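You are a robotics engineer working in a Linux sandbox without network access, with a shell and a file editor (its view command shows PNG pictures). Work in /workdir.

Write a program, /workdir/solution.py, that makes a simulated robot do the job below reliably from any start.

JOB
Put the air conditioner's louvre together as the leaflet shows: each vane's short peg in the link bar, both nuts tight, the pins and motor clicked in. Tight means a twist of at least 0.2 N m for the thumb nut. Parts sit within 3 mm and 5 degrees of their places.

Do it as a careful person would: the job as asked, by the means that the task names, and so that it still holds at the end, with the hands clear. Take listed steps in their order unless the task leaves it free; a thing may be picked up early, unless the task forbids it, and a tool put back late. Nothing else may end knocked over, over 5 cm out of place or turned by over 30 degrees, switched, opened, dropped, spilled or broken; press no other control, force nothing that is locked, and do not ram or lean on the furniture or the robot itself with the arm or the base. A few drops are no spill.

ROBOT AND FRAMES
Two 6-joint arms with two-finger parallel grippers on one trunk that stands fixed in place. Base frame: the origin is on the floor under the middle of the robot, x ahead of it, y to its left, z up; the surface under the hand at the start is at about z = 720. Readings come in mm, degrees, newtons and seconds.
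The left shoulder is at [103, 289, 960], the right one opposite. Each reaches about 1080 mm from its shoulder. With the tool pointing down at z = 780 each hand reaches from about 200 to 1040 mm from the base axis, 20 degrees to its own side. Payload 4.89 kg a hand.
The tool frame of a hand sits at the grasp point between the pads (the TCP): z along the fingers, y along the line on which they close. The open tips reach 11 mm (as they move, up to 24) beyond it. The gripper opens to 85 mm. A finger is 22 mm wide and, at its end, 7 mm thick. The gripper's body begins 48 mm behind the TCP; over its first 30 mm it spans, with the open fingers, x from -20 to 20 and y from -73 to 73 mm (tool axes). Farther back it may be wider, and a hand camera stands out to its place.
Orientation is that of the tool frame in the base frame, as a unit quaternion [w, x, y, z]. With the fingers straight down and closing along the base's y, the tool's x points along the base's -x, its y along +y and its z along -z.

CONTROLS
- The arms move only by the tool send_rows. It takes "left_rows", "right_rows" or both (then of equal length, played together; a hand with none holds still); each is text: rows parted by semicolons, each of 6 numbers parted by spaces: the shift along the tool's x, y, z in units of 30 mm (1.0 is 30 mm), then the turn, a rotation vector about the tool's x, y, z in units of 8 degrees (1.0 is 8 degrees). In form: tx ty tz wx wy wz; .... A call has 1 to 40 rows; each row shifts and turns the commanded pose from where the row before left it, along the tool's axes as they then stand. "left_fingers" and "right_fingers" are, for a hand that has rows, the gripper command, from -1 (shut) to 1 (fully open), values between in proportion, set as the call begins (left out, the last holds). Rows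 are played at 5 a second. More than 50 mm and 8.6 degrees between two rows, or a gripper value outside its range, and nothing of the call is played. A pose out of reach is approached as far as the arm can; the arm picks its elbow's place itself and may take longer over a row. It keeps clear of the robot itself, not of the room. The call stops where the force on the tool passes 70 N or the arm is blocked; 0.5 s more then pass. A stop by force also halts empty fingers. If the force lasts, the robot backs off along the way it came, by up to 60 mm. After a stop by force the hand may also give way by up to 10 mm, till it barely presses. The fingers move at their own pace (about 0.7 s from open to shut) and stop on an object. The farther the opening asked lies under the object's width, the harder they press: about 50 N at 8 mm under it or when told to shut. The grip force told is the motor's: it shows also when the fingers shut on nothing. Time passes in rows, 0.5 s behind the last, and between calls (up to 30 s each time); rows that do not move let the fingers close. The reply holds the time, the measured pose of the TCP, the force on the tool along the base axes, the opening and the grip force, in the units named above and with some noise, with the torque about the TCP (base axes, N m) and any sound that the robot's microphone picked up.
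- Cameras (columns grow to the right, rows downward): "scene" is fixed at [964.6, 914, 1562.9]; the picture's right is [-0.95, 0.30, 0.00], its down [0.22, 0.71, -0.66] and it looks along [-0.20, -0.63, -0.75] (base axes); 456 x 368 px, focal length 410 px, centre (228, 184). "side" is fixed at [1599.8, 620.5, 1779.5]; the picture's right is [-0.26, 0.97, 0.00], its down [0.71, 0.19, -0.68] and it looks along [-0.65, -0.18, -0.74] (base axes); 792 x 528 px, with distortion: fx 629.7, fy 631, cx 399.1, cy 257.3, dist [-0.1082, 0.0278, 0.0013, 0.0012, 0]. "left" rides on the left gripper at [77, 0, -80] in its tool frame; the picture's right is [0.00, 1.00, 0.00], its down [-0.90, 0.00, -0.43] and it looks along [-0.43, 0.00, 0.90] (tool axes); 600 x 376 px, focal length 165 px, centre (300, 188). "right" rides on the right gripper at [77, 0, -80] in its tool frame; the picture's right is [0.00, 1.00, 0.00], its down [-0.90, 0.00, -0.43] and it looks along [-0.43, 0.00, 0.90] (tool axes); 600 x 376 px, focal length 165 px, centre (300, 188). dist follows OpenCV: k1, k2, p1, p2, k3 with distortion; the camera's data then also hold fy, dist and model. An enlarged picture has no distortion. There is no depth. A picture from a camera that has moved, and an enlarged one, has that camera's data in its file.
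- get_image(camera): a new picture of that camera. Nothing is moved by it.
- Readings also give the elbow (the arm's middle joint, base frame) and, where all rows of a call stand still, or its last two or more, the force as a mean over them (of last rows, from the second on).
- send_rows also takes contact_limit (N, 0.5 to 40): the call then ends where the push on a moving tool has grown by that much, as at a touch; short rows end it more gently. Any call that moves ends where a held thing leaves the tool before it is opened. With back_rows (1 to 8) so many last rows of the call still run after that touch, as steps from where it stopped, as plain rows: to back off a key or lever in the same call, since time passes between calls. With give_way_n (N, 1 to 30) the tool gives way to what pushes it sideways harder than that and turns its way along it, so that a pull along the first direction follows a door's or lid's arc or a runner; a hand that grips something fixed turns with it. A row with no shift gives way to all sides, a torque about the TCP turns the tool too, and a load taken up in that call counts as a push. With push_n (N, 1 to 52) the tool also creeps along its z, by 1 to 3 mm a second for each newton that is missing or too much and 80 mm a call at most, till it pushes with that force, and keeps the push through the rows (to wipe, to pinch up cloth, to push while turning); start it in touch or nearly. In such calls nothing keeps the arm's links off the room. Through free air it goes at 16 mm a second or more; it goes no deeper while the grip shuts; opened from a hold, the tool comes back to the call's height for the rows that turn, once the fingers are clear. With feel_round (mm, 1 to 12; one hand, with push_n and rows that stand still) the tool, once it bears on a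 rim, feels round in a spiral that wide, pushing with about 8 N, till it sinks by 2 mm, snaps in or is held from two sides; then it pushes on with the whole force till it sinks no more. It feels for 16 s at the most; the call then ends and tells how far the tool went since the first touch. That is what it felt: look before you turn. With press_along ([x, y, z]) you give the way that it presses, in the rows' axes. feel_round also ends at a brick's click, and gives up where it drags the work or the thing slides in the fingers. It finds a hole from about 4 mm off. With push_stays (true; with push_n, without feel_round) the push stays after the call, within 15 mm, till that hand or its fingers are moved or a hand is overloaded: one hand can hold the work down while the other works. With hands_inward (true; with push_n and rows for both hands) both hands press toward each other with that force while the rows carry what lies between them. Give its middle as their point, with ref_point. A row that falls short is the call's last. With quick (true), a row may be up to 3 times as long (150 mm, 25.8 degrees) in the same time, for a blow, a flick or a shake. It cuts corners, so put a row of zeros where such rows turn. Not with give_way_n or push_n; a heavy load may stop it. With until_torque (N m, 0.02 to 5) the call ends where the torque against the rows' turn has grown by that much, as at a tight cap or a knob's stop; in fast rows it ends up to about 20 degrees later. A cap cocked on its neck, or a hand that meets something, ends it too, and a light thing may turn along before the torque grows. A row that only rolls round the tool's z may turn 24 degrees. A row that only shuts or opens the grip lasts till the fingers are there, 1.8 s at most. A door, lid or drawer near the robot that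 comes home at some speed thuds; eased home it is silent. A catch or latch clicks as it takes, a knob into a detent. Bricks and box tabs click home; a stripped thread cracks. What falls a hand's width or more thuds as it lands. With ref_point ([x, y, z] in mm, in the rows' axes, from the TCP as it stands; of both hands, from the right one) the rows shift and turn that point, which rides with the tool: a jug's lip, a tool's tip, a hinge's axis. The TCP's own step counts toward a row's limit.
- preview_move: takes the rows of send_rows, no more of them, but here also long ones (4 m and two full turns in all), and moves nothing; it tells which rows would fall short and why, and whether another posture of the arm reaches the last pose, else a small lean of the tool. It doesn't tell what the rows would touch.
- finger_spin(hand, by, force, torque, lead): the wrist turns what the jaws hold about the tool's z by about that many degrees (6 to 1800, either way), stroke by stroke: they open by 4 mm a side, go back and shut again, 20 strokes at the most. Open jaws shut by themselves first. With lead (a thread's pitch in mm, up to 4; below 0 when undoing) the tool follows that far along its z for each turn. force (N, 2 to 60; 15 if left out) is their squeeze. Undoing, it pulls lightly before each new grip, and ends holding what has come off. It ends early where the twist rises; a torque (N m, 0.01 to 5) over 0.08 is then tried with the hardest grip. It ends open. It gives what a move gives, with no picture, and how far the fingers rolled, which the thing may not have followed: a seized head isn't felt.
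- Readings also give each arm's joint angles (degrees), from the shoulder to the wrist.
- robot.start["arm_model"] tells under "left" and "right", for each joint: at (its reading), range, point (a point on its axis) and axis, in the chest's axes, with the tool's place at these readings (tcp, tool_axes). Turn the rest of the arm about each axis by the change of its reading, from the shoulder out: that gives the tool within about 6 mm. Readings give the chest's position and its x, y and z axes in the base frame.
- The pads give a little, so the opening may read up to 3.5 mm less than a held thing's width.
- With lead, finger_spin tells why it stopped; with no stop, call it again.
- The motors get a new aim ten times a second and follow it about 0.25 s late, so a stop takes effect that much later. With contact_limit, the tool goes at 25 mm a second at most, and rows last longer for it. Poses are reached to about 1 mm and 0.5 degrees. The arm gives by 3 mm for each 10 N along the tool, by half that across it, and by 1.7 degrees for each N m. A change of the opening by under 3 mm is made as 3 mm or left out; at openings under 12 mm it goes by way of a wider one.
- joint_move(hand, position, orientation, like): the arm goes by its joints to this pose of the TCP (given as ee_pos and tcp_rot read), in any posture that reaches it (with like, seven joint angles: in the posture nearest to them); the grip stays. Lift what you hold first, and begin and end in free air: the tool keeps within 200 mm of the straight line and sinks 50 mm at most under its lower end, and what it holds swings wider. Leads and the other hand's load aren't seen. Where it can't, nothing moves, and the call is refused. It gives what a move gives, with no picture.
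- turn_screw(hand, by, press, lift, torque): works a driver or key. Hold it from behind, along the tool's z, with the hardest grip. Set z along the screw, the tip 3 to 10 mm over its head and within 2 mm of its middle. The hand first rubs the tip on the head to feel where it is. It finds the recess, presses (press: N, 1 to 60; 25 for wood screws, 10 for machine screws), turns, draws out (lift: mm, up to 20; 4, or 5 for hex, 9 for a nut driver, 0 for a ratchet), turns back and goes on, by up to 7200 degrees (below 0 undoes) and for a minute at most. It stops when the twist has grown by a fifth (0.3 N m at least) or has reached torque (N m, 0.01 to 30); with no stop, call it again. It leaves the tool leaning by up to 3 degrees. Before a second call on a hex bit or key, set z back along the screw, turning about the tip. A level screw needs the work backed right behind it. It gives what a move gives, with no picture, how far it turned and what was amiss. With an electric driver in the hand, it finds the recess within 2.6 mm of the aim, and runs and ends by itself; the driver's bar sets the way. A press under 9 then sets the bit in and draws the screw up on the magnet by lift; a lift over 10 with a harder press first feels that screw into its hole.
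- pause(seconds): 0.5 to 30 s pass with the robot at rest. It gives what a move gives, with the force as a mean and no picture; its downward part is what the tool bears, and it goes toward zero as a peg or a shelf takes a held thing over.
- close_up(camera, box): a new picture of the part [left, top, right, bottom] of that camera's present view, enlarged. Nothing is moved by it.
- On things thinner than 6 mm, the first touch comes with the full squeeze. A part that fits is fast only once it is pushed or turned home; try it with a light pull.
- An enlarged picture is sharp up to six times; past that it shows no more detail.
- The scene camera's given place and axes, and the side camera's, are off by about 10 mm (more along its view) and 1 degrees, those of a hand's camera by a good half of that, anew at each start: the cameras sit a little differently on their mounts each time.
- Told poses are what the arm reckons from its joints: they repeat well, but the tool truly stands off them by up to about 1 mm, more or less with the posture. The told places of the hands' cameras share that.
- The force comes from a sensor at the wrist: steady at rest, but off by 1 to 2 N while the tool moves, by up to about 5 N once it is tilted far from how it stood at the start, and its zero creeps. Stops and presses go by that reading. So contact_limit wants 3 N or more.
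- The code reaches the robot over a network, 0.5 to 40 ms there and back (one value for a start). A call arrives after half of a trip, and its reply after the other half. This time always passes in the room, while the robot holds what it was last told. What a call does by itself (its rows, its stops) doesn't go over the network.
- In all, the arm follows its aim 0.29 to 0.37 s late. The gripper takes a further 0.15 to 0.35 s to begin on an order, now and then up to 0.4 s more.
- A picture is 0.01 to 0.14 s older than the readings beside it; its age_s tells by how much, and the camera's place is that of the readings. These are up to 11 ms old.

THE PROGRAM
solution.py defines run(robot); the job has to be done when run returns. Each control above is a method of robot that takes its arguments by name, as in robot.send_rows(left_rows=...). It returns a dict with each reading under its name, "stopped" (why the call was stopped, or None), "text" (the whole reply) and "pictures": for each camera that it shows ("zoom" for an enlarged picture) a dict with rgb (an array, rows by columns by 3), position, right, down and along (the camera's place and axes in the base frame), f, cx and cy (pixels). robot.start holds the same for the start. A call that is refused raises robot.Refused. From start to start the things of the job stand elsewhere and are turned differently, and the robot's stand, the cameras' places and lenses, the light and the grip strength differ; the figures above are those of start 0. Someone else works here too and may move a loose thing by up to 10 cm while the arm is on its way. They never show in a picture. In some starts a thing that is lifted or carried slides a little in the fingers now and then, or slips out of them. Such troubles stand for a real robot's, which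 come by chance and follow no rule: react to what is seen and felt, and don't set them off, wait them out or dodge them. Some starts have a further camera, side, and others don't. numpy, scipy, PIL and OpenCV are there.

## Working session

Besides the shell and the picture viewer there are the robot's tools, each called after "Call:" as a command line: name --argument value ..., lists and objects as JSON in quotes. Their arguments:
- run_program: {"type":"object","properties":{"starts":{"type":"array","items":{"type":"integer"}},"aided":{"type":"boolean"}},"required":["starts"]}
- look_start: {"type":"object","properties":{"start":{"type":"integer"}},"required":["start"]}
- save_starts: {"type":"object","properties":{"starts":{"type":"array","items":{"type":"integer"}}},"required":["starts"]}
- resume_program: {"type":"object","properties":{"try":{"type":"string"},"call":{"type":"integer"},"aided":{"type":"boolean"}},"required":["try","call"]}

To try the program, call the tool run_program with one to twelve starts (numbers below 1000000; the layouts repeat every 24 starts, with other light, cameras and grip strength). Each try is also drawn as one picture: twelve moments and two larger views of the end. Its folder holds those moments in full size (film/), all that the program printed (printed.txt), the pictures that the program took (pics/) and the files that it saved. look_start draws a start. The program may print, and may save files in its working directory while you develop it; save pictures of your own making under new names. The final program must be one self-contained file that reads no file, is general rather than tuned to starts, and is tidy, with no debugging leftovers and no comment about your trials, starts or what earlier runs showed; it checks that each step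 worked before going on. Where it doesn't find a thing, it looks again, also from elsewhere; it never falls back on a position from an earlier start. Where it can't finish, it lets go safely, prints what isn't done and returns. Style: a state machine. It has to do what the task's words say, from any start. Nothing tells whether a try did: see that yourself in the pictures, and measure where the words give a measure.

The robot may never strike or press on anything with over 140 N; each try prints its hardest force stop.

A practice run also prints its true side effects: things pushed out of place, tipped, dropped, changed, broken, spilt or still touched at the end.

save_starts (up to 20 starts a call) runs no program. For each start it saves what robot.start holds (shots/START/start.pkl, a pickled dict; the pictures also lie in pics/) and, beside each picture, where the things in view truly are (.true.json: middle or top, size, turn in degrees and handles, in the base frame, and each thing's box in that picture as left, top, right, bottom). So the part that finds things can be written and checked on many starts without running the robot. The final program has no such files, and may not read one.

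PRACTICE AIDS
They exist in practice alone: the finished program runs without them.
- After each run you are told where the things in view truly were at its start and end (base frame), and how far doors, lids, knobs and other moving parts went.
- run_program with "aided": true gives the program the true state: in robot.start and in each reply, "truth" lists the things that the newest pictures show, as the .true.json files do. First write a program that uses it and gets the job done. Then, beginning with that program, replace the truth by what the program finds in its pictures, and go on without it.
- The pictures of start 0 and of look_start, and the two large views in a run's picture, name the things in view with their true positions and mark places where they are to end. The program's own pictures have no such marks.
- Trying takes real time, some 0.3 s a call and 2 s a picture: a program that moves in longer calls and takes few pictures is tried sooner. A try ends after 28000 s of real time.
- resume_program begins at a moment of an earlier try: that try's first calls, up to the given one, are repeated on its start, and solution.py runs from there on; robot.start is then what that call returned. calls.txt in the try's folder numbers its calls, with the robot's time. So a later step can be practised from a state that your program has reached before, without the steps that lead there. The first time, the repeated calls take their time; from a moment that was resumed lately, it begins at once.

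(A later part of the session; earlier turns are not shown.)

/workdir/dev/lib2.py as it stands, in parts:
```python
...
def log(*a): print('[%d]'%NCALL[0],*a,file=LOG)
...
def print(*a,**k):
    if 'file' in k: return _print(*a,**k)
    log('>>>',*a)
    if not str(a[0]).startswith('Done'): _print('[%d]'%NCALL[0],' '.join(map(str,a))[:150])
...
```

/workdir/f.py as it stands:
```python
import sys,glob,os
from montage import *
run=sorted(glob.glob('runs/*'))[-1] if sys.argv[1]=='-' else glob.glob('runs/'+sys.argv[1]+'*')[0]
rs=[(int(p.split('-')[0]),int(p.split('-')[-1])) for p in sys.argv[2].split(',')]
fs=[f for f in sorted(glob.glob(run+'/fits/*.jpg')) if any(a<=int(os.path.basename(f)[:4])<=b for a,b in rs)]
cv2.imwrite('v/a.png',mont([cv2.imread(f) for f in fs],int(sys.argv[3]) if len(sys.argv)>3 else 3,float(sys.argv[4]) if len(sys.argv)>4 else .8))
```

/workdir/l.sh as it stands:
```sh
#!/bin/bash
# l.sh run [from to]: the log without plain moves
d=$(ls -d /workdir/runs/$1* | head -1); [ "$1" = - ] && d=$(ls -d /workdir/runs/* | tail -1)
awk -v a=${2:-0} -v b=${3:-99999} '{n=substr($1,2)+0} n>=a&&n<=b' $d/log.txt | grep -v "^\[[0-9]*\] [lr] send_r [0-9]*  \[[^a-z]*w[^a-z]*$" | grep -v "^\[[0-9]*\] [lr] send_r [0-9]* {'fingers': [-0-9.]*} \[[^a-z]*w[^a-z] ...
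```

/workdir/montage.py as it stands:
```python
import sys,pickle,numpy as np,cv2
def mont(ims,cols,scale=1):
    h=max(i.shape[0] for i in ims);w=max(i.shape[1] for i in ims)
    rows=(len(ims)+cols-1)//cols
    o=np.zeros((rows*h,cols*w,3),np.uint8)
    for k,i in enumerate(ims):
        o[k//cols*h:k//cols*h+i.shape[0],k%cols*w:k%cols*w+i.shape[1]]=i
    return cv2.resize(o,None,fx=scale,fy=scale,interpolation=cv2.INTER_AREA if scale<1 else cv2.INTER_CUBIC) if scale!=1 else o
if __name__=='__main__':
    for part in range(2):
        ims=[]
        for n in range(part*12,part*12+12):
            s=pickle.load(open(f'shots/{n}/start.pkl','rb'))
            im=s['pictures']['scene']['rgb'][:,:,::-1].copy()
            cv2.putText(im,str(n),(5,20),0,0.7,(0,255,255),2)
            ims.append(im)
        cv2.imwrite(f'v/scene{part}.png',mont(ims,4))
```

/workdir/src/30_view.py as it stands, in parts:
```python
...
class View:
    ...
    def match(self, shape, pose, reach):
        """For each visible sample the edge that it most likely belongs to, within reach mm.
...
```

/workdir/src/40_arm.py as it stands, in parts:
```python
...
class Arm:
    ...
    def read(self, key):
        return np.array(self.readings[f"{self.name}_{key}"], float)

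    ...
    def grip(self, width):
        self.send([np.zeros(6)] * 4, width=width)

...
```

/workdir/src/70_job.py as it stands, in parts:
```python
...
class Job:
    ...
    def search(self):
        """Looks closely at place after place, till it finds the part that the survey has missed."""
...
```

View /workdir/runs/031_start118/film.png

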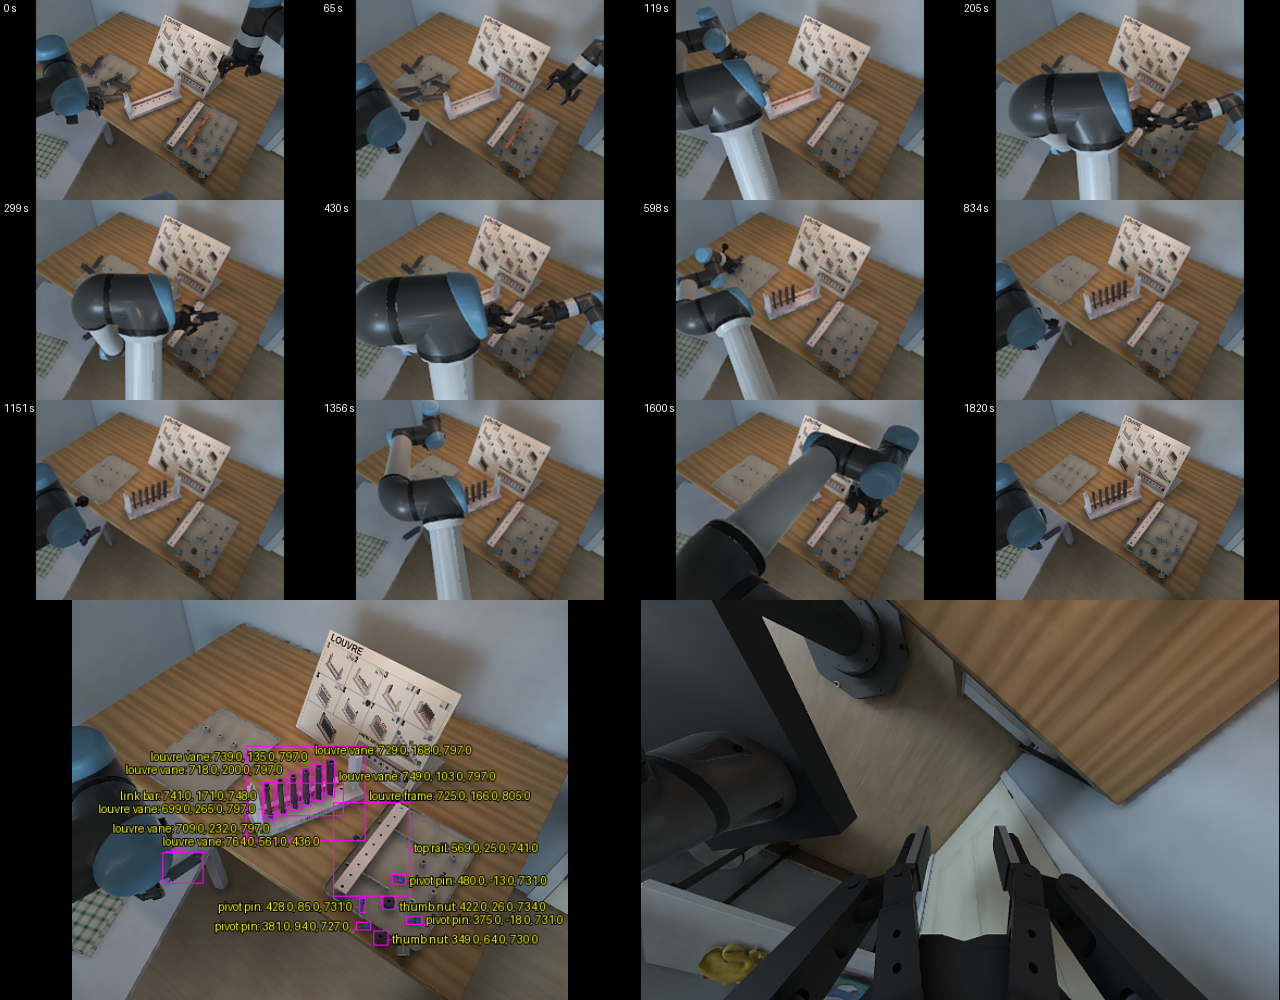

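```bash
cd /workdir; cat > dev/stat.py <<'EOF'
import glob,re,sys,collections
rows=[]
for d in sorted(glob.glob('/workdir/runs/0[23]*')):
    if int(d.split('/')[-1][:3])<int(sys.argv[1]): continue
    try: L=open(d+'/log.txt').read().split('\n')
    except: continue
    for i,l in enumerate(L):
        m=re.match(r'\[(\d+)\] pick (\w+) grip(\d) slant (\d+) tips \[(.*?)\] lean (\d+) open (\d+) cost (\d+) \[(.*?)\]',l)
        if not m or '== take' not in L[i+1]: continue
        kind=None; out='ok'; dev=None
        for k in L[i+2:i+60]:
            mm=re.search(r'fit pick_up (.*?) q',k)
            if mm: kind=mm.group(1)
            mm=re.search(r'fit locate_load .*? q(\S+) d \[(.*?)\] \[(.*?)\]',k)
            if mm and dev is None: dev=[round(float(x)) for x in (mm.group(2)+' '+mm.group(3)).split()]
            if 'Setback' in k: out=k.split('Setback: ')[1][:40]; break
            if '== carry' in k: break
        rows.append((kind,int(m[3]),int(m[4]),[round(float(x),1) for x in m[5].split()],int(m[6]),int(m[7]),int(m[8]),out,dev,d[-12:].replace('start',''),m[1]))
if __name__=='__main__':
    C=collections.defaultdict(collections.Counter)
    for r in rows: C[r[0],r[1]][r[7]]+=1
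    for k in sorted(C,key=str): print(k,dict(C[k]))
    if len(sys.argv)>2:
        for r in rows:
            if eval(sys.argv[2]): print(*r[1:])
EOF
python3 dev/stat.py 20 "r[0]=='vane' and r[1] in (1,2)"
```

```text
('link bar', 0) {'ok': 24}
('motor', 0) {'ok': 14}
('motor', 1) {'ok': 6}
('motor', 2) {'ok': 2}
('pin', 0) {'the fingers did not get hold of the pin': 1, 'ok': 38, 'the fingers did not get down to the pin': 1}
('pin', 1) {'ok': 95, 'the fingers did not get hold of the pin': 6, 'the pin did not come up': 2, 'the pin is no longer where it was seen': 1}
('pin', 2) {'the fingers did not get down to the pin': 5, 'ok': 17, 'the fingers did not get hold of the pin': 1}
('thumb nut', 0) {'ok': 42, 'the fingers did not get hold of the thum': 1, 'the thumb nut is no longer where it was ': 4}
('top rail', 0) {'ok': 21}
('vane', 0) {'ok': 4}
('vane', 1) {'ok': 81, 'the vane is no longer where it was seen': 1, 'the fingers did not get down to the vane': 3, 'the vane did not come up': 3}
('vane', 2) {'ok': 53, 'the fingers did not get down to the vane': 4, 'the vane did not come up': 2, 'the fingers did not get hold of the vane': 1}
('vane', 3) {'ok': 25, 'the fingers did not get hold of the vane': 1}
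('vane', 4) {'the fingers did not get hold of the vane': 1, 'ok': 5}
(None, 0) {'the right arm did not arrive: it fell sh': 1}
2 89 [6.0, 0.1, -12.8] 7 20 43 ok [0, 0, 0, 5, 1, 0] /021_48 54
2 89 [8.9, 1.3, -12.8] 3 20 40 ok [-2, 0, 3, 2, 2, 0] /021_48 98
2 89 [-6.0, -0.2, -12.8] 2 20 41 ok [-1, 0, 3, -2, 2, 0] /021_48 155
2 89 [5.8, 1.4, -12.8] 2 20 48 ok [0, 0, 1, 1, 2, 0] /021_48 199
1 89 [-3.2, -2.5, 124.0] 13 28 44 ok [-1, 0, 1, 2, 2, 0] /021_48 244
1 105 [1.8, 0.6, 124.8] 14 28 44 ok None /021_48 349
2 105 [10.3, 2.6, -11.8] 8 20 45 the fingers did not get down to the vane None /021_48 395
1 89 [5.0, -0.2, 122.5] 3 28 39 ok None /021_50 52
2 89 [-5.8, 1.7, -12.8] 0 20 38 ok [0, 0, 0, -1, 2, 0] /021_50 98
2 89 [3.8, 1.1, -12.8] 0 14 43 ok [0, 1, 0, 3, 1, 0] /021_50 142
2 89 [9.0, 0.5, -12.9] 2 20 34 ok [1, 0, 0, 3, 0, 1] /021_50 186
2 89 [4.8, 1.4, -12.8] 0 20 33 ok [0, 0, 2, 1, 1, 0] /021_50 224
2 89 [-4.8, 1.3, -12.8] 0 20 36 ok [0, 0, 1, -1, 2, 0] /021_50 298
2 89 [9.0, -0.3, -12.9] 1 20 39 ok [0, -1, 1, 2, 1, 0] /021_60 52
2 89 [4.8, 1.3, -12.8] 0 20 42 ok [-1, 0, 1, 2, 1, 0] /021_60 96
1 89 [4.0, 0.5, 122.5] 7 28 39 ok None /021_60 140
2 89 [5.0, -0.4, -12.8] 0 20 42 ok [-1, 0, 1, 0, 2, 0] /021_60 184
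2 89 [8.4, 3.2, -12.8] 15 20 47 ok [0, -1, 5, 5, 2, 0] /021_60 228
2 75 [5.8, 2.7, -17.9] 34 20 56 ok [0, 0, 0, 4, 1, -1] /021_60 272
1 89 [3.7, 1.6, 122.5] 0 28 30 ok None /021_60 294
1 75 [6.0, -2.3, 121.0] 24 28 47 ok [0, 0, 3, 0, -1, 0] /021_60 352
2 89 [9.0, -0.2, -12.9] 1 20 39 ok [1, 0, 0, 0, 1, 0] 024_104 61
2 89 [-3.9, -1.1, -12.8] 12 20 47 ok [2, -1, 3, -7, 2, 0] 024_104 130
1 89 [5.0, 0.2, 122.5] 3 28 37 ok [0, 0, 1, -1, 0, 1] 024_104 174
1 89 [5.0, -0.1, 122.5] 1 28 38 ok None 024_104 218
2 89 [3.9, 1.1, -12.8] 0 20 43 ok [-1, 0, 1, 1, 1, 0] 024_104 262
2 89 [9.0, 0.2, -12.8] 2 20 41 ok [-2, 0, 5, 0, 8, 0] 024_114 65
1 89 [-10.0, 0.3, 122.5] 0 28 35 the vane is no longer where it was seen None 024_114 111
1 89 [-2.8, 2.9, 122.5] 1 28 37 ok [-2, 0, 2, -1, 1, 0] 024_114 119
1 89 [-8.9, 1.0, 122.5] 3 28 35 ok [2, 0, -2, 0, 1, 0] 024_114 165
2 89 [4.0, -0.2, -12.8] 12 14 49 ok [0, 0, 0, 1, 1, 0] 024_114 209
1 89 [4.1, 2.8, 122.5] 0 28 38 ok [1, 0, -1, -1, 0, 0] 024_114 257
2 105 [3.5, -1.6, -13.6] 26 11 77 ok [0, 0, 0, -1, 1, 0] 024_114 483
1 89 [1.9, 0.5, 122.5] 0 19 64 ok None 024_114 557
1 89 [3.9, -0.8, 122.5] 5 28 20 ok [0, 0, 0, -2, 0, 1] /024_97 28
2 89 [3.9, 1.1, -15.8] 0 20 32 the vane did not come up None /024_97 68
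1 105 [1.8, 0.5, 124.8] 15 22 40 ok None /024_97 83
1 75 [4.8, -0.1, 123.0] 10 28 43 ok [-2, 0, 1, 1, 0, 0] /024_97 127
1 89 [7.0, -0.5, 122.5] 1 28 34 ok [-2, 0, 2, -1, 2, 0] /024_97 175
2 89 [3.8, 1.1, -12.8] 0 20 42 ok [-1, 0, 2, 3, 1, 0] /024_97 219
2 89 [9.0, -0.2, -12.8] 2 20 41 the vane did not come up None /024_97 265
1 89 [3.0, -0.0, 122.5] 2 28 43 ok None /024_97 278
1 105 [6.2, -0.1, 124.4] 16 28 41 ok [0, 0, 1, 0, -5, 0] /024_97 322
2 89 [2.8, 1.0, -17.3] 25 11 69 ok [0, 0, 2, 0, 1, 0] /024_97 428
2 89 [6.0, -0.3, -12.8] 4 20 34 ok [1, 1, 1, -1, 2, 0] /024_99 61
1 89 [-7.9, -1.1, 122.5] 6 28 39 ok [-3, 0, 3, 2, -1, -1] /024_99 99
2 89 [3.0, -0.2, -12.8] 5 20 40 ok [-1, 0, 2, 0, 2, 0] /024_99 145
2 89 [3.8, 1.1, -12.8] 0 20 42 ok [-1, 0, 2, 1, 1, 0] /024_99 213
2 105 [5.7, 1.0, -13.1] 8 20 45 ok [0, 0, 2, 0, 1, 0] /024_99 258
1 45 [-1.8, -0.1, 111.9] 46 28 51 ok [0, 0, 2, -2, 2, -1] /024_99 303
2 89 [3.9, 1.1, -12.9] 0 20 44 ok [0, 0, 0, 1, 0, -1] 025_104 324
1 105 [-2.1, 0.2, 127.9] 18 28 50 the fingers did not get down to the vane None 025_104 370
1 89 [-4.0, 0.3, 127.0] 12 28 57 the fingers did not get down to the vane None 025_104 381
1 105 [-2.1, 0.2, 127.9] 19 28 70 the fingers did not get down to the vane None 025_104 392
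2 89 [-3.0, 0.2, -12.8] 12 20 46 the fingers did not get hold of the vane None 025_104 439
2 89 [-3.0, 0.2, -12.8] 12 20 61 ok [0, 0, 1, -1, 1, 0] 025_104 451
1 89 [6.0, -0.5, 122.5] 4 28 36 ok [0, 0, 0, 0, 0, -1] 028_100 52
1 89 [3.9, 1.1, 125.5] 0 22 51 ok None 028_100 97
1 89 [1.9, 0.5, 122.5] 2 28 43 ok None 028_100 142
2 89 [8.0, 0.7, -12.8] 5 14 45 ok [1, 0, 1, 1, 1, 0] 028_100 186
1 89 [3.8, 1.1, 124.0] 0 28 39 ok None 028_100 231
1 105 [-4.2, 0.0, 123.8] 26 28 43 ok [-1, 0, -1, 1, -7, -2] 028_100 275
1 105 [-2.9, 0.2, 125.0] 22 28 46 ok [0, 0, 1, -1, 1, -1] 028_100 319
2 89 [4.0, -0.3, -12.8] 0 14 38 ok [0, 0, 1, 1, -1, 0] 028_102 86
2 75 [6.7, -0.3, -16.4] 16 14 42 ok [0, 0, 1, 3, 0, -1] 028_102 120
1 89 [4.0, 0.6, 122.5] 3 28 37 ok None 028_102 156
2 105 [5.1, 2.8, -13.1] 15 20 49 ok [-1, 0, 1, 1, 1, 1] 028_102 200
1 89 [-3.7, -1.5, 124.0] 3 28 67 ok None 028_102 246
1 75 [-4.7, -2.6, 121.3] 19 28 58 ok [-1, 0, 0, -1, 0, 0] 028_102 362
2 89 [4.8, 1.3, -12.8] 0 14 31 ok None 028_102 400
1 89 [-7.0, -0.4, 124.0] 6 28 38 ok None 028_103 54
1 89 [3.0, -0.0, 122.5] 1 22 42 ok [0, 0, 0, 0, -1, 0] 028_103 98
1 89 [4.0, -0.1, 124.0] 2 28 41 ok None 028_103 142
2 89 [3.9, 1.1, -12.8] 0 14 43 ok [-1, 0, 2, 1, 1, 0] 028_103 186
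1 75 [5.0, -2.0, 121.3] 27 28 49 ok [0, 0, 1, 1, -1, 0] 028_103 230
2 89 [3.5, -1.9, -14.4] 0 11 51 ok [0, 0, 1, 0, 1, 0] 028_103 275
1 89 [5.0, 0.1, 122.5] 0 22 41 ok [-2, 0, 2, -2, -1, 0] 028_105 50
2 89 [-3.8, 1.2, -12.8] 4 14 44 ok [0, 0, 1, 0, 1, 0] 028_105 96
2 89 [-8.9, 1.1, -12.9] 4 14 44 ok [0, 0, 1, -1, 1, 0] 028_105 140
2 89 [3.8, 1.1, -12.8] 0 11 55 ok [-1, 0, 1, 1, 1, 0] 028_105 184
2 89 [-3.8, 1.2, -12.8] 0 14 45 ok [0, 0, 1, -3, 2, 0] 028_105 228
1 89 [4.0, 0.1, 124.0] 1 28 42 ok [0, 0, -1, 0, 0, 0] 028_105 272
2 89 [3.8, 1.1, -12.8] 0 14 56 the fingers did not get down to the vane None 028_105 329
2 75 [1.9, 0.5, -15.1] 14 14 68 the fingers did not get down to the vane None 028_105 360
2 75 [1.9, 0.5, -15.1] 14 14 83 the fingers did not get down to the vane None 028_105 369
1 105 [0.9, 0.3, 124.5] 14 28 47 ok None 028_105 407
1 89 [-4.0, 0.1, 124.0] 5 28 36 ok [0, 0, 0, 0, 0, 0] 029_106 65
1 89 [3.9, -1.0, 124.0] 5 28 39 ok None 029_106 206
1 105 [2.4, 0.7, 126.5] 14 28 42 ok None 029_106 250
1 89 [5.0, 0.0, 122.5] 2 28 38 ok None 029_106 294
1 89 [4.8, 1.3, 124.0] 0 28 38 ok None 029_106 353
1 105 [2.5, -0.5, 126.5] 3 28 37 ok None 029_106 473
1 89 [9.0, 0.5, 124.0] 2 28 37 ok [3, 0, 0, -2, 1, 1] 029_107 53
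1 105 [4.2, 0.1, 123.8] 13 28 36 ok [0, 0, 2, 1, -7, 0] 029_107 97
1 89 [5.0, -0.2, 122.5] 4 28 37 ok None 029_107 190
1 105 [-3.7, 0.9, 125.3] 5 28 42 the vane did not come up None 029_107 234
1 75 [4.5, 5.6, 116.1] 18 22 40 ok [-1, 0, 0, -3, 0, 1] 029_107 290
2 89 [5.9, -1.2, -14.4] 0 14 39 ok [0, 0, 2, 3, 1, 0] 029_107 346
2 89 [7.0, 0.2, -12.9] 1 14 40 ok [0, 0, 1, 1, 1, 0] 029_109 52
2 75 [1.8, 0.5, -15.1] 14 14 49 ok [0, 0, 1, 1, 0, 0] 029_109 96
2 89 [3.8, -1.1, -14.4] 0 14 43 ok [0, 0, 1, -1, 0, 0] 029_109 141
1 105 [0.9, 0.3, 124.5] 15 28 45 ok None 029_109 185
1 105 [-1.8, -1.0, 127.9] 14 28 49 ok [-1, 0, 3, -1, -5, 0] 029_109 273
2 89 [8.9, 1.5, -12.9] 12 14 49 ok [0, -1, 2, 1, 2, 0] 029_109 321
1 89 [-8.0, 0.1, 122.5] 1 28 36 ok None 029_110 56
2 89 [4.8, 1.3, -12.8] 0 14 46 ok [0, 0, 0, 0, 1, 0] 029_110 144
1 89 [3.9, 1.0, 124.0] 0 28 39 ok [0, 0, 0, -3, -1, 0] 029_110 188
1 105 [-4.2, -0.1, 123.8] 13 28 36 ok [1, 0, 0, 0, -1, 1] 030_111 50
1 89 [4.0, 0.2, 124.0] 1 28 37 ok [0, 0, -1, -1, 0, 0] 030_111 94
1 89 [-4.8, 1.4, 124.0] 0 28 40 ok None 030_111 138
1 89 [3.9, 0.8, 124.0] 2 28 67 ok None 030_111 182
1 89 [-5.6, -2.1, 124.0] 9 28 41 ok None 030_111 226
1 89 [3.8, 1.1, 124.0] 0 28 37 ok None 030_112 120
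1 89 [4.0, -0.6, 124.0] 0 28 38 ok [0, 0, 1, -1, 0, 0] 030_112 164
1 105 [1.9, -0.2, 124.8] 14 28 44 ok None 030_112 210
2 89 [3.9, -1.0, -14.3] 12 14 53 ok [0, 0, 1, -1, 1, 1] 030_112 254
2 119 [4.6, 0.7, -12.8] 30 14 61 ok [0, 0, 0, 0, 0, 0] 030_112 298
2 89 [7.0, 0.3, -12.8] 2 14 42 ok [0, 0, 1, 1, 1, 0] 030_113 52
1 89 [3.9, 0.9, 124.0] 5 28 39 ok [1, 0, 0, 1, -1, 0] 030_113 96
1 89 [4.8, 1.3, 124.0] 0 28 38 ok [1, 0, -1, 1, 0, 0] 030_113 140
1 89 [5.0, 0.1, 122.5] 2 28 39 ok [0, 0, 0, 1, -1, 0] 030_113 184
2 89 [5.0, -0.1, -12.8] 1 14 46 ok [0, 1, 1, 0, 1, 0] 030_113 230
1 89 [-8.0, 0.0, 122.5] 1 28 37 ok None 030_115 58
1 89 [4.8, 1.3, 124.0] 0 28 38 ok [0, 0, 0, 0, -1, 0] 030_115 106
1 89 [-5.0, 0.1, 122.5] 2 28 49 ok [1, 0, -1, 0, -6, 0] 030_115 150
1 89 [5.0, 0.0, 122.5] 1 28 38 ok [0, 0, 0, 0, -1, 0] 030_115 226
1 89 [3.0, 0.2, 124.0] 12 28 48 ok [0, 0, 1, 0, -1, 0] 030_115 416
1 89 [8.0, 0.1, 122.5] 0 28 34 ok [-1, 0, 1, -1, 0, 0] 031_116 52
2 89 [4.8, 1.3, -12.9] 0 14 43 ok [0, 0, 1, 0, 1, 0] 031_116 98
2 89 [6.7, -2.1, -14.4] 12 14 44 ok [0, 0, 1, 0, 1, 0] 031_116 230
1 119 [-0.2, -0.0, 126.8] 33 28 49 ok [-1, 0, 1, 3, -1, -2] 031_116 264
1 89 [2.7, 1.4, 124.0] 12 22 51 ok [1, 0, 0, 1, 0, 0] 031_116 309
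1 89 [5.0, 0.1, 122.5] 1 28 36 ok [-3, 0, 4, -2, -2, 0] 031_117 52
1 89 [5.0, -0.0, 122.5] 2 28 38 ok [0, 0, 1, -1, -1, 1] 031_117 96
1 89 [5.0, -0.1, 122.5] 1 28 38 ok [-1, 0, 1, -2, -1, 0] 031_117 140
1 89 [5.0, -0.1, 122.5] 2 28 38 ok [-1, 0, 2, -1, -1, 0] 031_117 184
1 105 [1.5, -0.4, 126.2] 14 19 54 ok None 031_117 330
1 89 [4.0, 0.5, 124.0] 5 28 37 ok [-2, 0, 2, -1, 0, 0] 031_118 52
1 89 [9.0, 0.4, 124.0] 1 28 36 the vane did not come up None 031_118 96
2 89 [4.3, 2.6, -12.8] 0 20 41 ok [-2, 0, 2, 1, 1, 0] 031_118 153
1 89 [-3.9, 1.0, 124.0] 0 28 36 ok [0, 0, 0, 0, -1, 0] 031_119 52
1 89 [10.0, -0.1, 122.5] 1 28 35 ok None 031_119 96
1 89 [5.0, -0.0, 122.5] 1 28 38 ok None 031_119 140
1 89 [3.8, 1.1, 124.0] 0 28 40 ok None 031_119 184
2 105 [-10.6, -0.1, -11.8] 8 14 47 ok [0, -1, 2, 1, 1, 1] 031_119 232
1 89 [3.7, -1.6, 122.5] 25 28 48 ok None 031_119 276
1 89 [-3.9, -0.9, 124.0] 0 28 40 the vane did not come up None 031_119 333
1 105 [-1.8, -1.0, 127.9] 14 28 51 ok None 031_119 346
```

```bash
cd /workdir; ls runs/031_start118/fits | sed -n 20,50p | tr '\n' ' '; python3 f.py 031_start118 96-109 3 0.7; W=170 ./l.sh 031_start119 333 346; W=170 ./l.sh 024_start97 265 274
```

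```text
0073_locate_lo.jpg 0075_locate_lo.jpg 0082_locate_lo.jpg 0084_frame.jpg 0084_locate_lo.jpg 0086_frame.jpg 0086_locate_lo.jpg 0089_frame.jpg 0089_locate_lo.jpg 0092_fitted.jpg 0092_frame.jpg 0096_inspecta.jpg 0096_inspectb.jpg 0098_pick_up.jpg 0109_inspecta.jpg 0109_inspectb.jpg 0111_pick_up.jpg 0117_locate_lo.jpg 0119_locate_lo.jpg 0121_locate_lo.jpg 0128_locate_lo.jpg 0130_locate_lo.jpg 0132_locate_lo.jpg 0139_locate_lo.jpg 0141_frame.jpg 0141_locate_lo.jpg 0143_frame.jpg 0143_locate_lo.jpg 0146_frame.jpg 0146_locate_lo.jpg 0149_fitted.jpg [333] inspected [957.95 350.87 731.5 ] vane 951,335,731/90 q92
[333] pick left grip1 slant 89 tips [-3.9 -0.9 124. ] lean 0 open 28 cost 40 [951.57 335.24 731.57] cpu 1.9
[333] == take step 7 t777
[335] fit pick_up vane q0.91 d [0.65 0.42 0.07] [0.13 0.48 -0.06]
[337] l send_r 10 {cl: 4.0} [907.7 277. 751.1] w28.5 F [0.2 0.3 0.3] 
[339] l send_r 5 {cl: 20} [907.6 276.6 771.2] w14.4 F [0.1 0.3 -0.1] 
[340] l send_r 4 [907.2 276.7 816.2] w8.1 F [0.2 0.2 0.3] STOP row 4 the held thing left the tool; the commanded pose is now the measu 
[342] >>> Setback: the vane did not come up
[342] == recover step 7 t801
[342] == plan step 7 t801
[342] == choose step 7 t801
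[346] inspected [951.57 335.24 731.57] vane 940,326,733/90 q91
[346] pick left grip1 slant 105 tips [-1.8 -1. 127.9] lean 14 open 28 cost 51 [940.71 326.11 733.1 ] cpu 2.2
[346] == take step 7 t805
[265] inspected [909.88 290.2 732.83] vane 909,290,732/92 q91
[265] pick left grip2 slant 89 tips [9. -0.2 -12.8] lean 2 open 20 cost 41 [909.93 290.12 732.35] cpu 4.8
[265] == take step 5 t562
[267] fit pick_up vane q0.96 d [-0.27 0.4 -0.15] [-0.24 -0.44 -0.02]
[269] l send_r 10 {cl: 4.0} [905.4 227.7 751.3] w19.5 F [0.7 1. 0.2] 
[271] l send_r 5 {cl: 20} [905.3 227.9 770.9] w0.0 F [0.3 0.5 -0.4] 
[272] l send_r 4 [905.2 227.8 773.1] w0.0 F [0.9 0.6 -1. ] STOP row 1 the held thing left the tool; the commanded pose is now the measu 
[274] >>> Setback: the vane did not come up
[274] == recover step 5 t585
[274] == plan step 5 t585
[274] == choose step 5 t585
```

View /workdir/v/a.png

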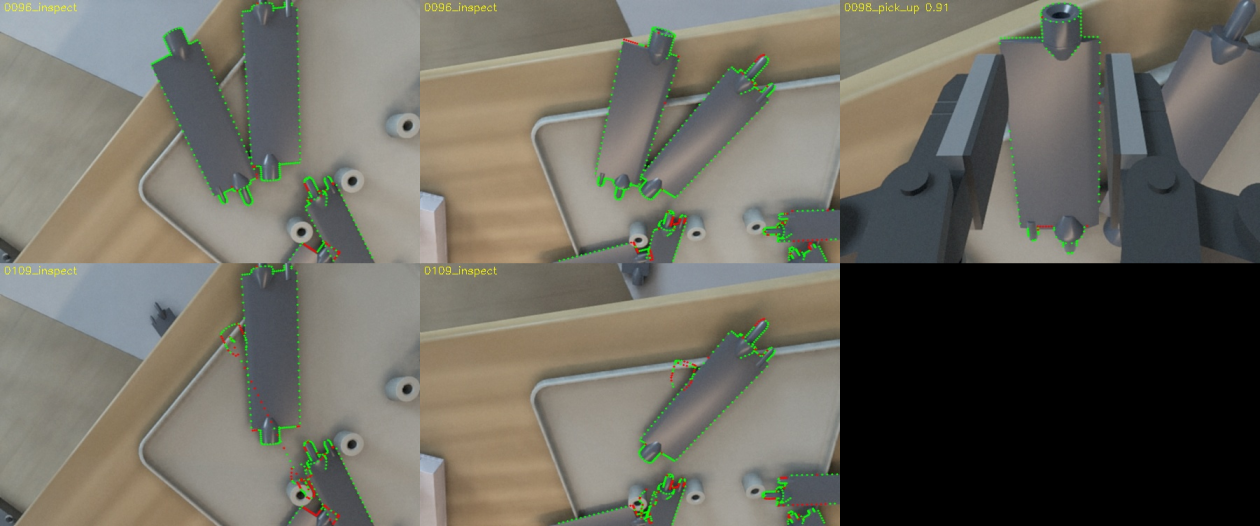

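```bash
cd /workdir; for a in "497 503" "557 563" "617 623" "634 640" "779 785" "850 890"; do W=150 ./l.sh 031_start116 $a | grep -v "== \(plan\|choose\|take\|recover\)"; echo; done
```

```text
[498] fit pick_up pin q0.95 d [0.16 -0.17 0.12] [-0.48 0.23 0.15]
[500] r send_r 10 {cl: 4.0} [376.1 93.4 749.5] w10.0 F [-0.5 0.4 -0.2] 
[503] >>> Setback: the fingers did not get hold of the pin

[558] fit pick_up pin q0.99 d [0.63 -0.99 -0.03] [0.69 0.66 -0.59]
[560] r send_r 10 {cl: 4.0} [469.1 -146.4 752.9] w18.8 F [-0.6 0.5 0.6] 
[563] >>> Setback: the fingers did not get hold of the pin

[618] fit pick_up pin q0.97 d [-0.29 0.22 0.05] [-0.27 0.12 -0.43]
[620] r send_r 10 {cl: 4.0} [465.3 -145.8 754.3] w18.8 F [-0.2 0. -0.4] 
[623] >>> Setback: the fingers did not get hold of the pin

[635] fit pick_up pin q0.97 d [-0.2 0.09 0.15] [0. 0.35 0.42]
[637] r send_r 10 {cl: 4.0} [494.2 -72.8 750.8] w43.9 F [-0.8 0.3 0.2] 
[640] >>> Setback: the fingers did not get hold of the pin
[640] == survey step 14 t1764

[780] fit pick_up pin q0.96 d [-0.04 0.46 0.03] [0.47 -0.05 -0.49]
[782] r send_r 10 {cl: 4.0} [464.6 -145.4 753.6] w18.8 F [-0.5 0.2 0.1] 
[785] >>> Setback: the fingers did not get hold of the pin

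[850] fit pick_up motor q0.85 d [-0.2 -0.76 -0.27] [0.23 0.39 0.07]
[852] r send_r 10 {cl: 4.0} [375.8 -2. 753.3] w40.8 F [-1.1 -0.2 0.1] 
[854] r send_r 4 {cl: 20} [375.4 -1.9 773. ] w27.6 F [-0.9 0.2 -0.6] 
[856] fit locate_load motor q0.91 d [-0.15 0.51 0.66] [2.45 0.12 0.22]
[856] == carry step 17 t2233 right grip0 slant 90 tips [8.2 -0.3 9.8]
[858] fit locate_load motor q0.95 d [-0.01 0.04 0.02] [0.18 -0.06 -0.38]
[858] >>> Setback: the left arm has no clear way
[858] == carry step 17 t2240 right grip0 slant 90 tips [8.2 -0.3 9.8]
[860] fit locate_load motor q0.95 d [0. -0. -0.] [-0.01 -0. 0.02]
[860] >>> Setback: the left arm has no clear way
[860] == carry step 17 t2243 right grip0 slant 90 tips [8.2 -0.3 9.8]
[862] fit locate_load motor q0.95 d [-0. -0. 0.] [-0.01 0.01 -0.04]
[862] >>> Setback: the left arm has no clear way
[862] == carry step 17 t2245 right grip0 slant 90 tips [8.1 -0.3 9.8]
[864] r send_r 13 {cl: 4.0} [512.2 -36.4 754.7] w27.6 F [-0.2 0.1 0.4] STOP row 13 touch; the comm 
[870] inspected [505.75 -32.66 734.93] motor 511,-31,735/88 q84
[870] pick right grip0 slant 89 tips [9. -0. 9.5] lean 1 open 41 cost 23 [511.14 -31.61 735.69] cpu 1.3
[872] fit pick_up motor q0.86 d [0.34 -0.36 0.29] [0.79 1.64 0.02]
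[874] r send_r 10 {cl: 4.0} [522.3 -38.5 751.1] w41.2 F [-0.8 -0.4 -0.1] 
[876] r send_r 5 {cl: 20} [522.3 -38.5 771.8] w27.1 F [-0.5 0.3 -0.1] 
[878] fit locate_load motor q0.89 d [0.27 0.14 -0.58] [0.72 0.08 0.14]
[878] == carry step 17 t2280 right grip0 slant 91 tips [9.9 -0.1 9.5]
[880] fit locate_load motor q0.92 d [-0.02 -0. 0.03] [-0.03 0.05 -0.01]
[880] >>> Setback: the left arm has no clear way
[880] == carry step 17 t2288 right grip0 slant 91 tips [9.8 -0.1 9.6]
[882] fit locate_load motor q0.90 d [0. -0. -0.] [-0.03 -0.01 0.01]
[882] >>> Setback: the left arm has no clear way
[882] == carry step 17 t2291 right grip0 slant 91 tips [9.8 -0.1 9.6]
[884] fit locate_load motor q0.90 d [-0. -0. -0.] [-0. 0. 0.01]
[884] >>> Setback: the left arm has no clear way
[884] == carry step 17 t2294 right grip0 slant 91 tips [9.8 -0.1 9.6]
[886] r send_r 13 {cl: 4.0} [529.7 -15. 752.2] w27.1 F [-1.1 0.1 0. ] STOP row 13 touch; the comm 
```

```bash
cd /workdir; for a in "117 598 604" "117 679 683" "119 470 512" "119 800 806"; do set -- $a; W=150 ./l.sh 031_start$1 $2 $3 | grep -v "== \(plan\|choose\|take\|recover\)"; echo; done; python3 dev/stat.py 20 "r[0]=='pin' and r[7]!='ok'"
```

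```text
[598] inspected [484.58 -127.32 731.56] pin 484,-127,731/91 q97
[598] pick left grip0 slant 89 tips [6. 0. 7.5] lean 1 open 21 cost 41 [484.39 -127.64 731.97] cpu 3.5
[601] fit pick_up pin q0.97 d [-0.1 -0.23 -0.02] [-1.12 0.22 0.68]
[603] l send_r 10 {cl: 4.0} [482.5 -142.6 762.9] w20.9 F [-1. -0.3 1. ] STOP row 7 touch; the comman 
[604] >>> Setback: the fingers did not get down to the pin

[680] inspected [397.68 34.6 730.89] pin 458,-17,731/89 q98; pin 397,34,731/90 q96
[680] pick right grip1 slant 89 tips [5. -0.1 -12.8] lean 0 open 19 cost 24 [458.42 -17.9 731.27] cpu 2.7
[683] fit pick_up pin q0.00 d [0. -0. -0.] [-0. -0. -0.]
[683] >>> Setback: the pin is no longer where it was seen

[471] == check step 10 t1227
[472] fit frame frame q0.82 d [0.42 0.68 -0.06] [-0.02 -0. 0.41]
[472] fit fitted thumb nut q0.92 d [0.71 -0.86 6.07] [-0.81 0.12 -0. ]
[472] == screw_down step 10 t1227
[474] l send_r 10 {cl: 4.0} [578.7 284.2 917.3] w37.7 F [0.5 0.3 -0.1] 
[475] l finger 1 {'hand': 'left', 'by': 1080, 'lead': 1.0, 'torque': 0.06, 'force': 15} [578.9 283.8 915.1] w38.9 F [0.2 0.3 0. ] fingers rolled: 830.
[476] l finger 1 {'hand': 'left', 'by': 1080, 'lead': 1.0, 'torque': 0.06, 'force': 15} [578.6 284.1 912.8] w38.9 F [0.2 0.4 0. ] fingers rolled: 900.
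[477] l finger 1 {'hand': 'left', 'by': 1080, 'lead': 1.0, 'torque': 0.06, 'force': 15} [578. 284.1 911.7] w38.9 F [0.3 0. 0.3] STOP t the wrist rose 
[480] l send_r 17 {'push_n': 25} [578.2 284.1 911.5] w26.3 F [-4.8 1.2 23.7] 
[481] l send_r 11 {'push_n': 25} [578.3 284. 911.3] w26.3 F [-5.9 1.3 26.4] 
[482] l send_r 11 {'push_n': 25} [578.7 284. 911.1] w26.3 F [-5.5 1.3 23.5] 
[483] l send_r 11 {'push_n': 25} [578.8 284. 910.8] w26.3 F [-5.8 1.1 26.3] 
[484] l send_r 11 {'push_n': 25} [578.5 283.6 909.9] w26.6 F [-1.2 -0.5 22.1] 
[485] l send_r 11 {'push_n': 25} [578.7 283.6 908.6] w26.6 F [-1.8 0.3 22.8] 
[486] l send_r 11 {'push_n': 25} [578.7 283.7 907.7] w26.6 F [-2.3 0.2 23.6] 
[487] l send_r 11 {'push_n': 25} [579.1 283.6 906. ] w26.6 F [-2.1 0.3 23.9] 
[488] l send_r 17 {'push_n': 25} [579.4 283.3 903.7] w26.3 F [-2.4 0.7 24. ] 
[489] l send_r 17 {'push_n': 25} [579.2 283. 901.9] w25.5 F [-3. -1.5 24.6] 
[491] >>> Setback: the thumb nut did not come tight
[491] == check step 10 t1454
[492] fit frame frame q0.86 d [0.49 -0.39 -0.07] [-0.01 0. -0.56]
[492] fit fitted thumb nut q0.97 d [0.53 -1. -0.1 ] [-1.52 0.08 -0. ]
[492] == screw_down step 10 t1454
[494] l send_r 10 {cl: 4.0} [579.1 284.5 911.1] w37.7 F [0. 0.4 0.1] 
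[495] l finger 1 {'hand': 'left', 'by': 1080, 'lead': 1.0, 'torque': 0.06, 'force': 15} [578.8 284.1 911.2] w40.0 F [0. 0.4 0. ] STOP t the wrist rose
[498] l send_r 17 {'push_n': 25} [579.5 284. 907.7] w25.5 F [-6.5 1.2 22.9] 
[499] l send_r 11 {'push_n': 25} [579.6 284. 907.4] w25.5 F [-4.4 0.6 24.3] 
[500] l send_r 11 {'push_n': 25} [579.6 283.9 907.2] w25.9 F [-4.3 0.4 26.8] 
[502] == check step 10 t1492
[503] fit frame frame q0.85 d [-0.31 0.46 -0.22] [-0.02 -0.01 0.22]
[503] fit fitted thumb nut q0.94 d [1.27 0.05 1.3 ] [0.35 0.39 0. ]
[503] >>> Done: thumb nut (11 of 18)
[507] inspected [426.49 89.24 730.42] pin 426,89,730/90 q97; pin 332,30,727/92 q92
[507] pick left grip0 slant 89 tips [2. -0.4 6. ] lean 12 open 27 cost 42 [426.38 89.09 730.42] cpu 4.9
[509] fit pick_up pin q0.96 d [0.11 -0.04 0.22] [0.53 0.13 0.21]
[511] l send_r 10 {cl: 4.0} [427.5 75.9 753.5] w26.6 F [-0.1 0.7 -0.2] 

[801] fit pick_up pin q0.96 d [0.35 0.44 0.17] [-0.75 0.3 0.46]
[803] l send_r 10 {cl: 4.0} [319.2 37.5 749.1] w10.0 F [0.5 0.7 0.3] 
[806] >>> Setback: the fingers did not get hold of the pin

('link bar', 0) {'ok': 24}
('motor', 0) {'ok': 14}
('motor', 1) {'ok': 6}
('motor', 2) {'ok': 2}
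('pin', 0) {'the fingers did not get hold of the pin': 1, 'ok': 38, 'the fingers did not get down to the pin': 1}
('pin', 1) {'ok': 95, 'the fingers did not get hold of the pin': 6, 'the pin did not come up': 2, 'the pin is no longer where it was seen': 1}
('pin', 2) {'the fingers did not get down to the pin': 5, 'ok': 17, 'the fingers did not get hold of the pin': 1}
('thumb nut', 0) {'ok': 42, 'the fingers did not get hold of the thum': 1, 'the thumb nut is no longer where it was ': 4}
('top rail', 0) {'ok': 21}
('vane', 0) {'ok': 4}
('vane', 1) {'ok': 81, 'the vane is no longer where it was seen': 1, 'the fingers did not get down to the vane': 3, 'the vane did not come up': 3}
('vane', 2) {'ok': 53, 'the fingers did not get down to the vane': 4, 'the vane did not come up': 2, 'the fingers did not get hold of the vane': 1}
('vane', 3) {'ok': 25, 'the fingers did not get hold of the vane': 1}
('vane', 4) {'the fingers did not get hold of the vane': 1, 'ok': 5}
(None, 0) {'the right arm did not arrive: it fell sh': 1}
0 89 [1.8, -0.8, 6.0] 25 18 54 the fingers did not get hold of the pin None /021_48 765
2 90 [6.0, 9.0, -3.4] 1 35 58 the fingers did not get down to the pin None /021_48 777
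2 89 [1.5, 9.7, -3.4] 15 38 55 the fingers did not get down to the pin None /021_48 804
2 90 [5.0, 7.5, -3.4] 1 38 37 the fingers did not get down to the pin None /021_50 729
2 89 [2.9, 8.5, -3.4] 14 38 43 the fingers did not get down to the pin None /021_50 738
2 89 [-1.0, 9.8, -3.4] 30 38 54 the fingers did not get down to the pin None /021_50 747
1 89 [2.0, -0.0, -12.8] 0 13 38 the fingers did not get hold of the pin None /021_60 561
1 89 [4.0, 0.1, -12.8] 0 13 25 the pin did not come up None /024_99 501
1 89 [4.0, 0.0, -12.8] 0 19 26 the pin did not come up None 029_106 936
1 89 [3.0, -0.0, -17.2] 2 10 39 the fingers did not get hold of the pin None 031_116 494
1 89 [2.9, 0.6, -14.3] 12 19 34 the fingers did not get hold of the pin None 031_116 556
1 89 [2.0, 0.4, -12.8] 12 19 36 the fingers did not get hold of the pin None 031_116 616
2 90 [4.0, 0.0, -3.4] 0 44 23 the fingers did not get hold of the pin None 031_116 633
1 89 [2.0, 0.3, -12.7] 12 19 36 the fingers did not get hold of the pin None 031_116 778
0 89 [6.0, 0.0, 7.5] 1 21 41 the fingers did not get down to the pin None 031_117 598
1 89 [5.0, -0.1, -12.8] 0 19 24 the pin is no longer where it was seen None 031_117 680
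1 89 [2.9, -0.7, -12.8] 12 10 38 the fingers did not get hold of the pin None 031_119 799
```

```bash
cd /workdir; cat > dev/nuts.py <<'EOF'
import glob,re,sys
for d in sorted(glob.glob('/workdir/runs/0[23]*')):
    if int(d.split('/')[-1][:3])<int(sys.argv[1]): continue
    L=open(d+'/log.txt').read().split('\n')
    for i,l in enumerate(L):
        if '== screw_down' in l:
            o=[]; fr=''
            for k in L[i+1:i+40]:
                m=re.search(r"send_r (\d+) \{'push_n': 25\} \[(.*?)\] w(\S+)",k)
                if m: o.append('%s%.0f/%.1f'%('' if m[1]=='11' else '*',float(m[2].split()[2]),float(m[3])))
                if 'Setback' in k: o.append('FAIL')
                m=re.search(r'fit frame frame q\S+ d \[(.*?)\] \[(.*?)\]',k)
                if m: fr=m[2].split()[2]; break
            print(d[-12:].replace('start',''),l.split()[0],' '.join(o),'yaw',fr)
EOF
python3 dev/nuts.py 28; for a in "500 502" "560 562" "620 622" "637 639" "782 784"; do set -- $a; awk -v a=$1 -v b=$2 '{n=substr($1,2)+0} n>=a&&n<=b' runs/031_start116/log.txt | cut -c1-100; done; awk '{n=substr($1,2)+0} n>=803&&n<=805' runs/031_start119/log.txt | cut -c1-100; python3 f.py 031_start116 498,558,618,635,780 3 0.7
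```

```text
028_100 [464] *910/26.8 *905/26.4 *903/26.0 *902/25.6 902/25.6 902/25.6 902/25.6 902/25.6 yaw -0.3
028_100 [505] *911/25.6 911/25.6 911/26.0 911/26.0 910/26.0 yaw -0.38
028_102 [477] *906/26.4 *903/25.9 903/25.7 902/25.7 yaw 0.14
028_102 [514] *915/26.4 914/26.4 914/26.4 913/26.9 912/26.9 911/26.9 910/26.9 908/26.9 *906/25.9 *905/25.7 yaw 0.12
028_103 [410] *912/26.0 *911/25.6 910/25.6 910/26.0 910/26.0 910/26.0 yaw -0.12
028_103 [452] *909/26.8 *904/26.0 *904/25.6 903/25.6 903/25.6 903/25.6 902/25.6 yaw 0.12
028_105 [493] *912/25.7 912/26.1 912/26.1 911/26.1 yaw 0.27
028_105 [529] *913/26.7 911/26.7 908/26.7 905/26.7 *902/26.7 yaw 0.4
029_106 [561] *911/25.5 *910/25.5 910/25.5 910/26.0 909/26.0 909/26.0 *913/26.8 911/26.8 910/26.8 909/26.8 *906/26.4 *904/25.5 903/26.0 yaw 
029_106 [577] *913/26.8 911/26.8 910/26.8 909/26.8 *906/26.4 *904/25.5 903/26.0 *912/26.4 yaw -1.53
029_106 [592] *912/26.4 yaw -1.53
029_106 [623] *911/26.0 *910/25.5 910/25.5 909/26.0 909/26.0 yaw -0.23
029_107 [422] *910/26.0 *909/25.5 909/25.5 909/26.0 yaw 0.28
029_107 [458] *913/26.0 913/26.0 912/26.0 yaw -0.35
029_109 [408] *909/26.8 905/26.8 *903/26.4 *902/25.6 yaw -0.2
029_109 [444] *910/26.0 910/26.0 909/26.0 909/26.0 yaw -0.27
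029_110 [422] *908/26.8 *904/26.8 *902/26.0 *902/25.6 yaw 0.7
029_110 [459] *913/26.4 913/26.4 912/26.4 912/26.8 910/26.8 909/26.8 908/26.8 907/26.8 *905/26.0 *903/25.6 yaw -0.23
030_111 [400] *908/26.4 *906/26.0 *906/25.6 906/25.6 905/25.6 905/25.6 905/26.0 yaw -0.1
030_111 [443] *912/26.4 912/26.4 912/26.4 yaw -0.05
030_112 [383] *911/26.8 910/26.8 908/26.8 907/26.8 *904/26.4 *902/25.6 yaw 0.32
030_112 [421] *913/26.8 913/26.8 912/26.8 911/26.8 910/26.8 909/26.8 *906/26.4 *904/25.6 903/25.6 yaw 0.19
030_113 [403] *910/26.0 910/26.0 909/26.0 908/26.0 907/26.0 yaw -0.18
030_113 [440] *909/26.0 908/26.0 908/26.0 yaw -0.86
030_115 [503] *912/25.9 911/25.9 yaw -0.16
030_115 [537] *911/25.6 910/25.6 910/25.6 910/25.6 909/25.9 909/25.9 yaw 0.18
031_116 [393] *912/25.6 912/25.6 912/25.9 911/25.9 yaw 0.29
031_116 [430] *910/25.6 910/25.6 910/25.6 909/25.9 908/25.9 908/25.9 yaw -0.2
031_117 [417] *913/26.8 912/26.8 912/26.8 911/26.8 910/26.8 908/26.8 907/26.4 *905/25.5 905/25.5 905/26.0 yaw 0.27
031_117 [460] *913/25.5 913/25.5 912/26.0 912/26.0 yaw 0.29
031_119 [433] *907/26.3 *905/25.9 *904/25.5 904/25.5 904/25.5 904/25.5 904/25.5 yaw -0.31
031_119 [472] *912/26.3 911/26.3 911/26.3 911/26.3 910/26.6 909/26.6 908/26.6 906/26.6 *904/26.3 *902/25.5 FAIL yaw -0.56
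031_119 [492] *908/25.5 907/25.5 907/25.9 yaw 0.22
[500] r send_r 10 {'contact_limit': 4.0} [376.1  93.4 749.5] w10.0 F [-0.5  0.4 -0.2]  
[501] r send_r 4 {'fingers': -1.0} [376.   93.7 749.5] w0.0 F [-0.7 -0.2  1. ]  
[502] r send_r 4 {'fingers': -0.76} [376.   93.7 749.5] w10.0 F [-0.4 -0.1 -0.3]  
[560] r send_r 10 {'contact_limit': 4.0} [ 469.1 -146.4  752.9] w18.8 F [-0.6  0.5  0.6]  
[561] r send_r 4 {'fingers': -1.0} [ 469.7 -146.6  755.1] w0.0 F [ 1.2 -1.3  5.6]  
[562] r send_r 4 {'fingers': -0.55} [ 469.7 -146.6  755.4] w18.8 F [-0.4  0.3 -0.8]  
[620] r send_r 10 {'contact_limit': 4.0} [ 465.3 -145.8  754.3] w18.8 F [-0.2  0.  -0.4]  
[621] r send_r 4 {'fingers': -1.0} [ 465.2 -145.9  756.1] w0.0 F [ 0.7 -0.2  3.2]  
[622] r send_r 4 {'fingers': -0.55} [ 465.2 -145.8  756.3] w18.8 F [-0.2 -0.3 -0.2]  
[637] r send_r 10 {'contact_limit': 4.0} [494.2 -72.8 750.8] w43.9 F [-0.8  0.3  0.2]  
[638] r send_r 4 {'fingers': -0.51} [494.2 -72.8 750.8] w20.8 F [-0.5  0.1  0.4]  
[639] r send_r 4 {'fingers': 0.04} [494.2 -72.8 750.8] w43.9 F [-0.7  0.   0.5]  
[782] r send_r 10 {'contact_limit': 4.0} [ 464.6 -145.4  753.6] w18.8 F [-0.5  0.2  0.1]  
[783] r send_r 4 {'fingers': -1.0} [ 465.7 -145.   755.9] w0.0 F [ 0.4 -0.9  5.3]  
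[784] r send_r 4 {'fingers': -0.55} [ 465.7 -145.   756.2] w18.8 F [-0.6 -0.2 -0.5]  
[803] l send_r 10 {'contact_limit': 4.0} [319.2  37.5 749.1] w10.0 F [0.5 0.7 0.3]  
[804] l send_r 4 {'fingers': -1.0} [318.8  36.9 751.4] w0.0 F [-1.2 -0.3  6.3]  
[805] l send_r 4 {'fingers': -0.76} [318.7  36.8 751.7] w10.0 F [0.4 1.1 0. ]  
```

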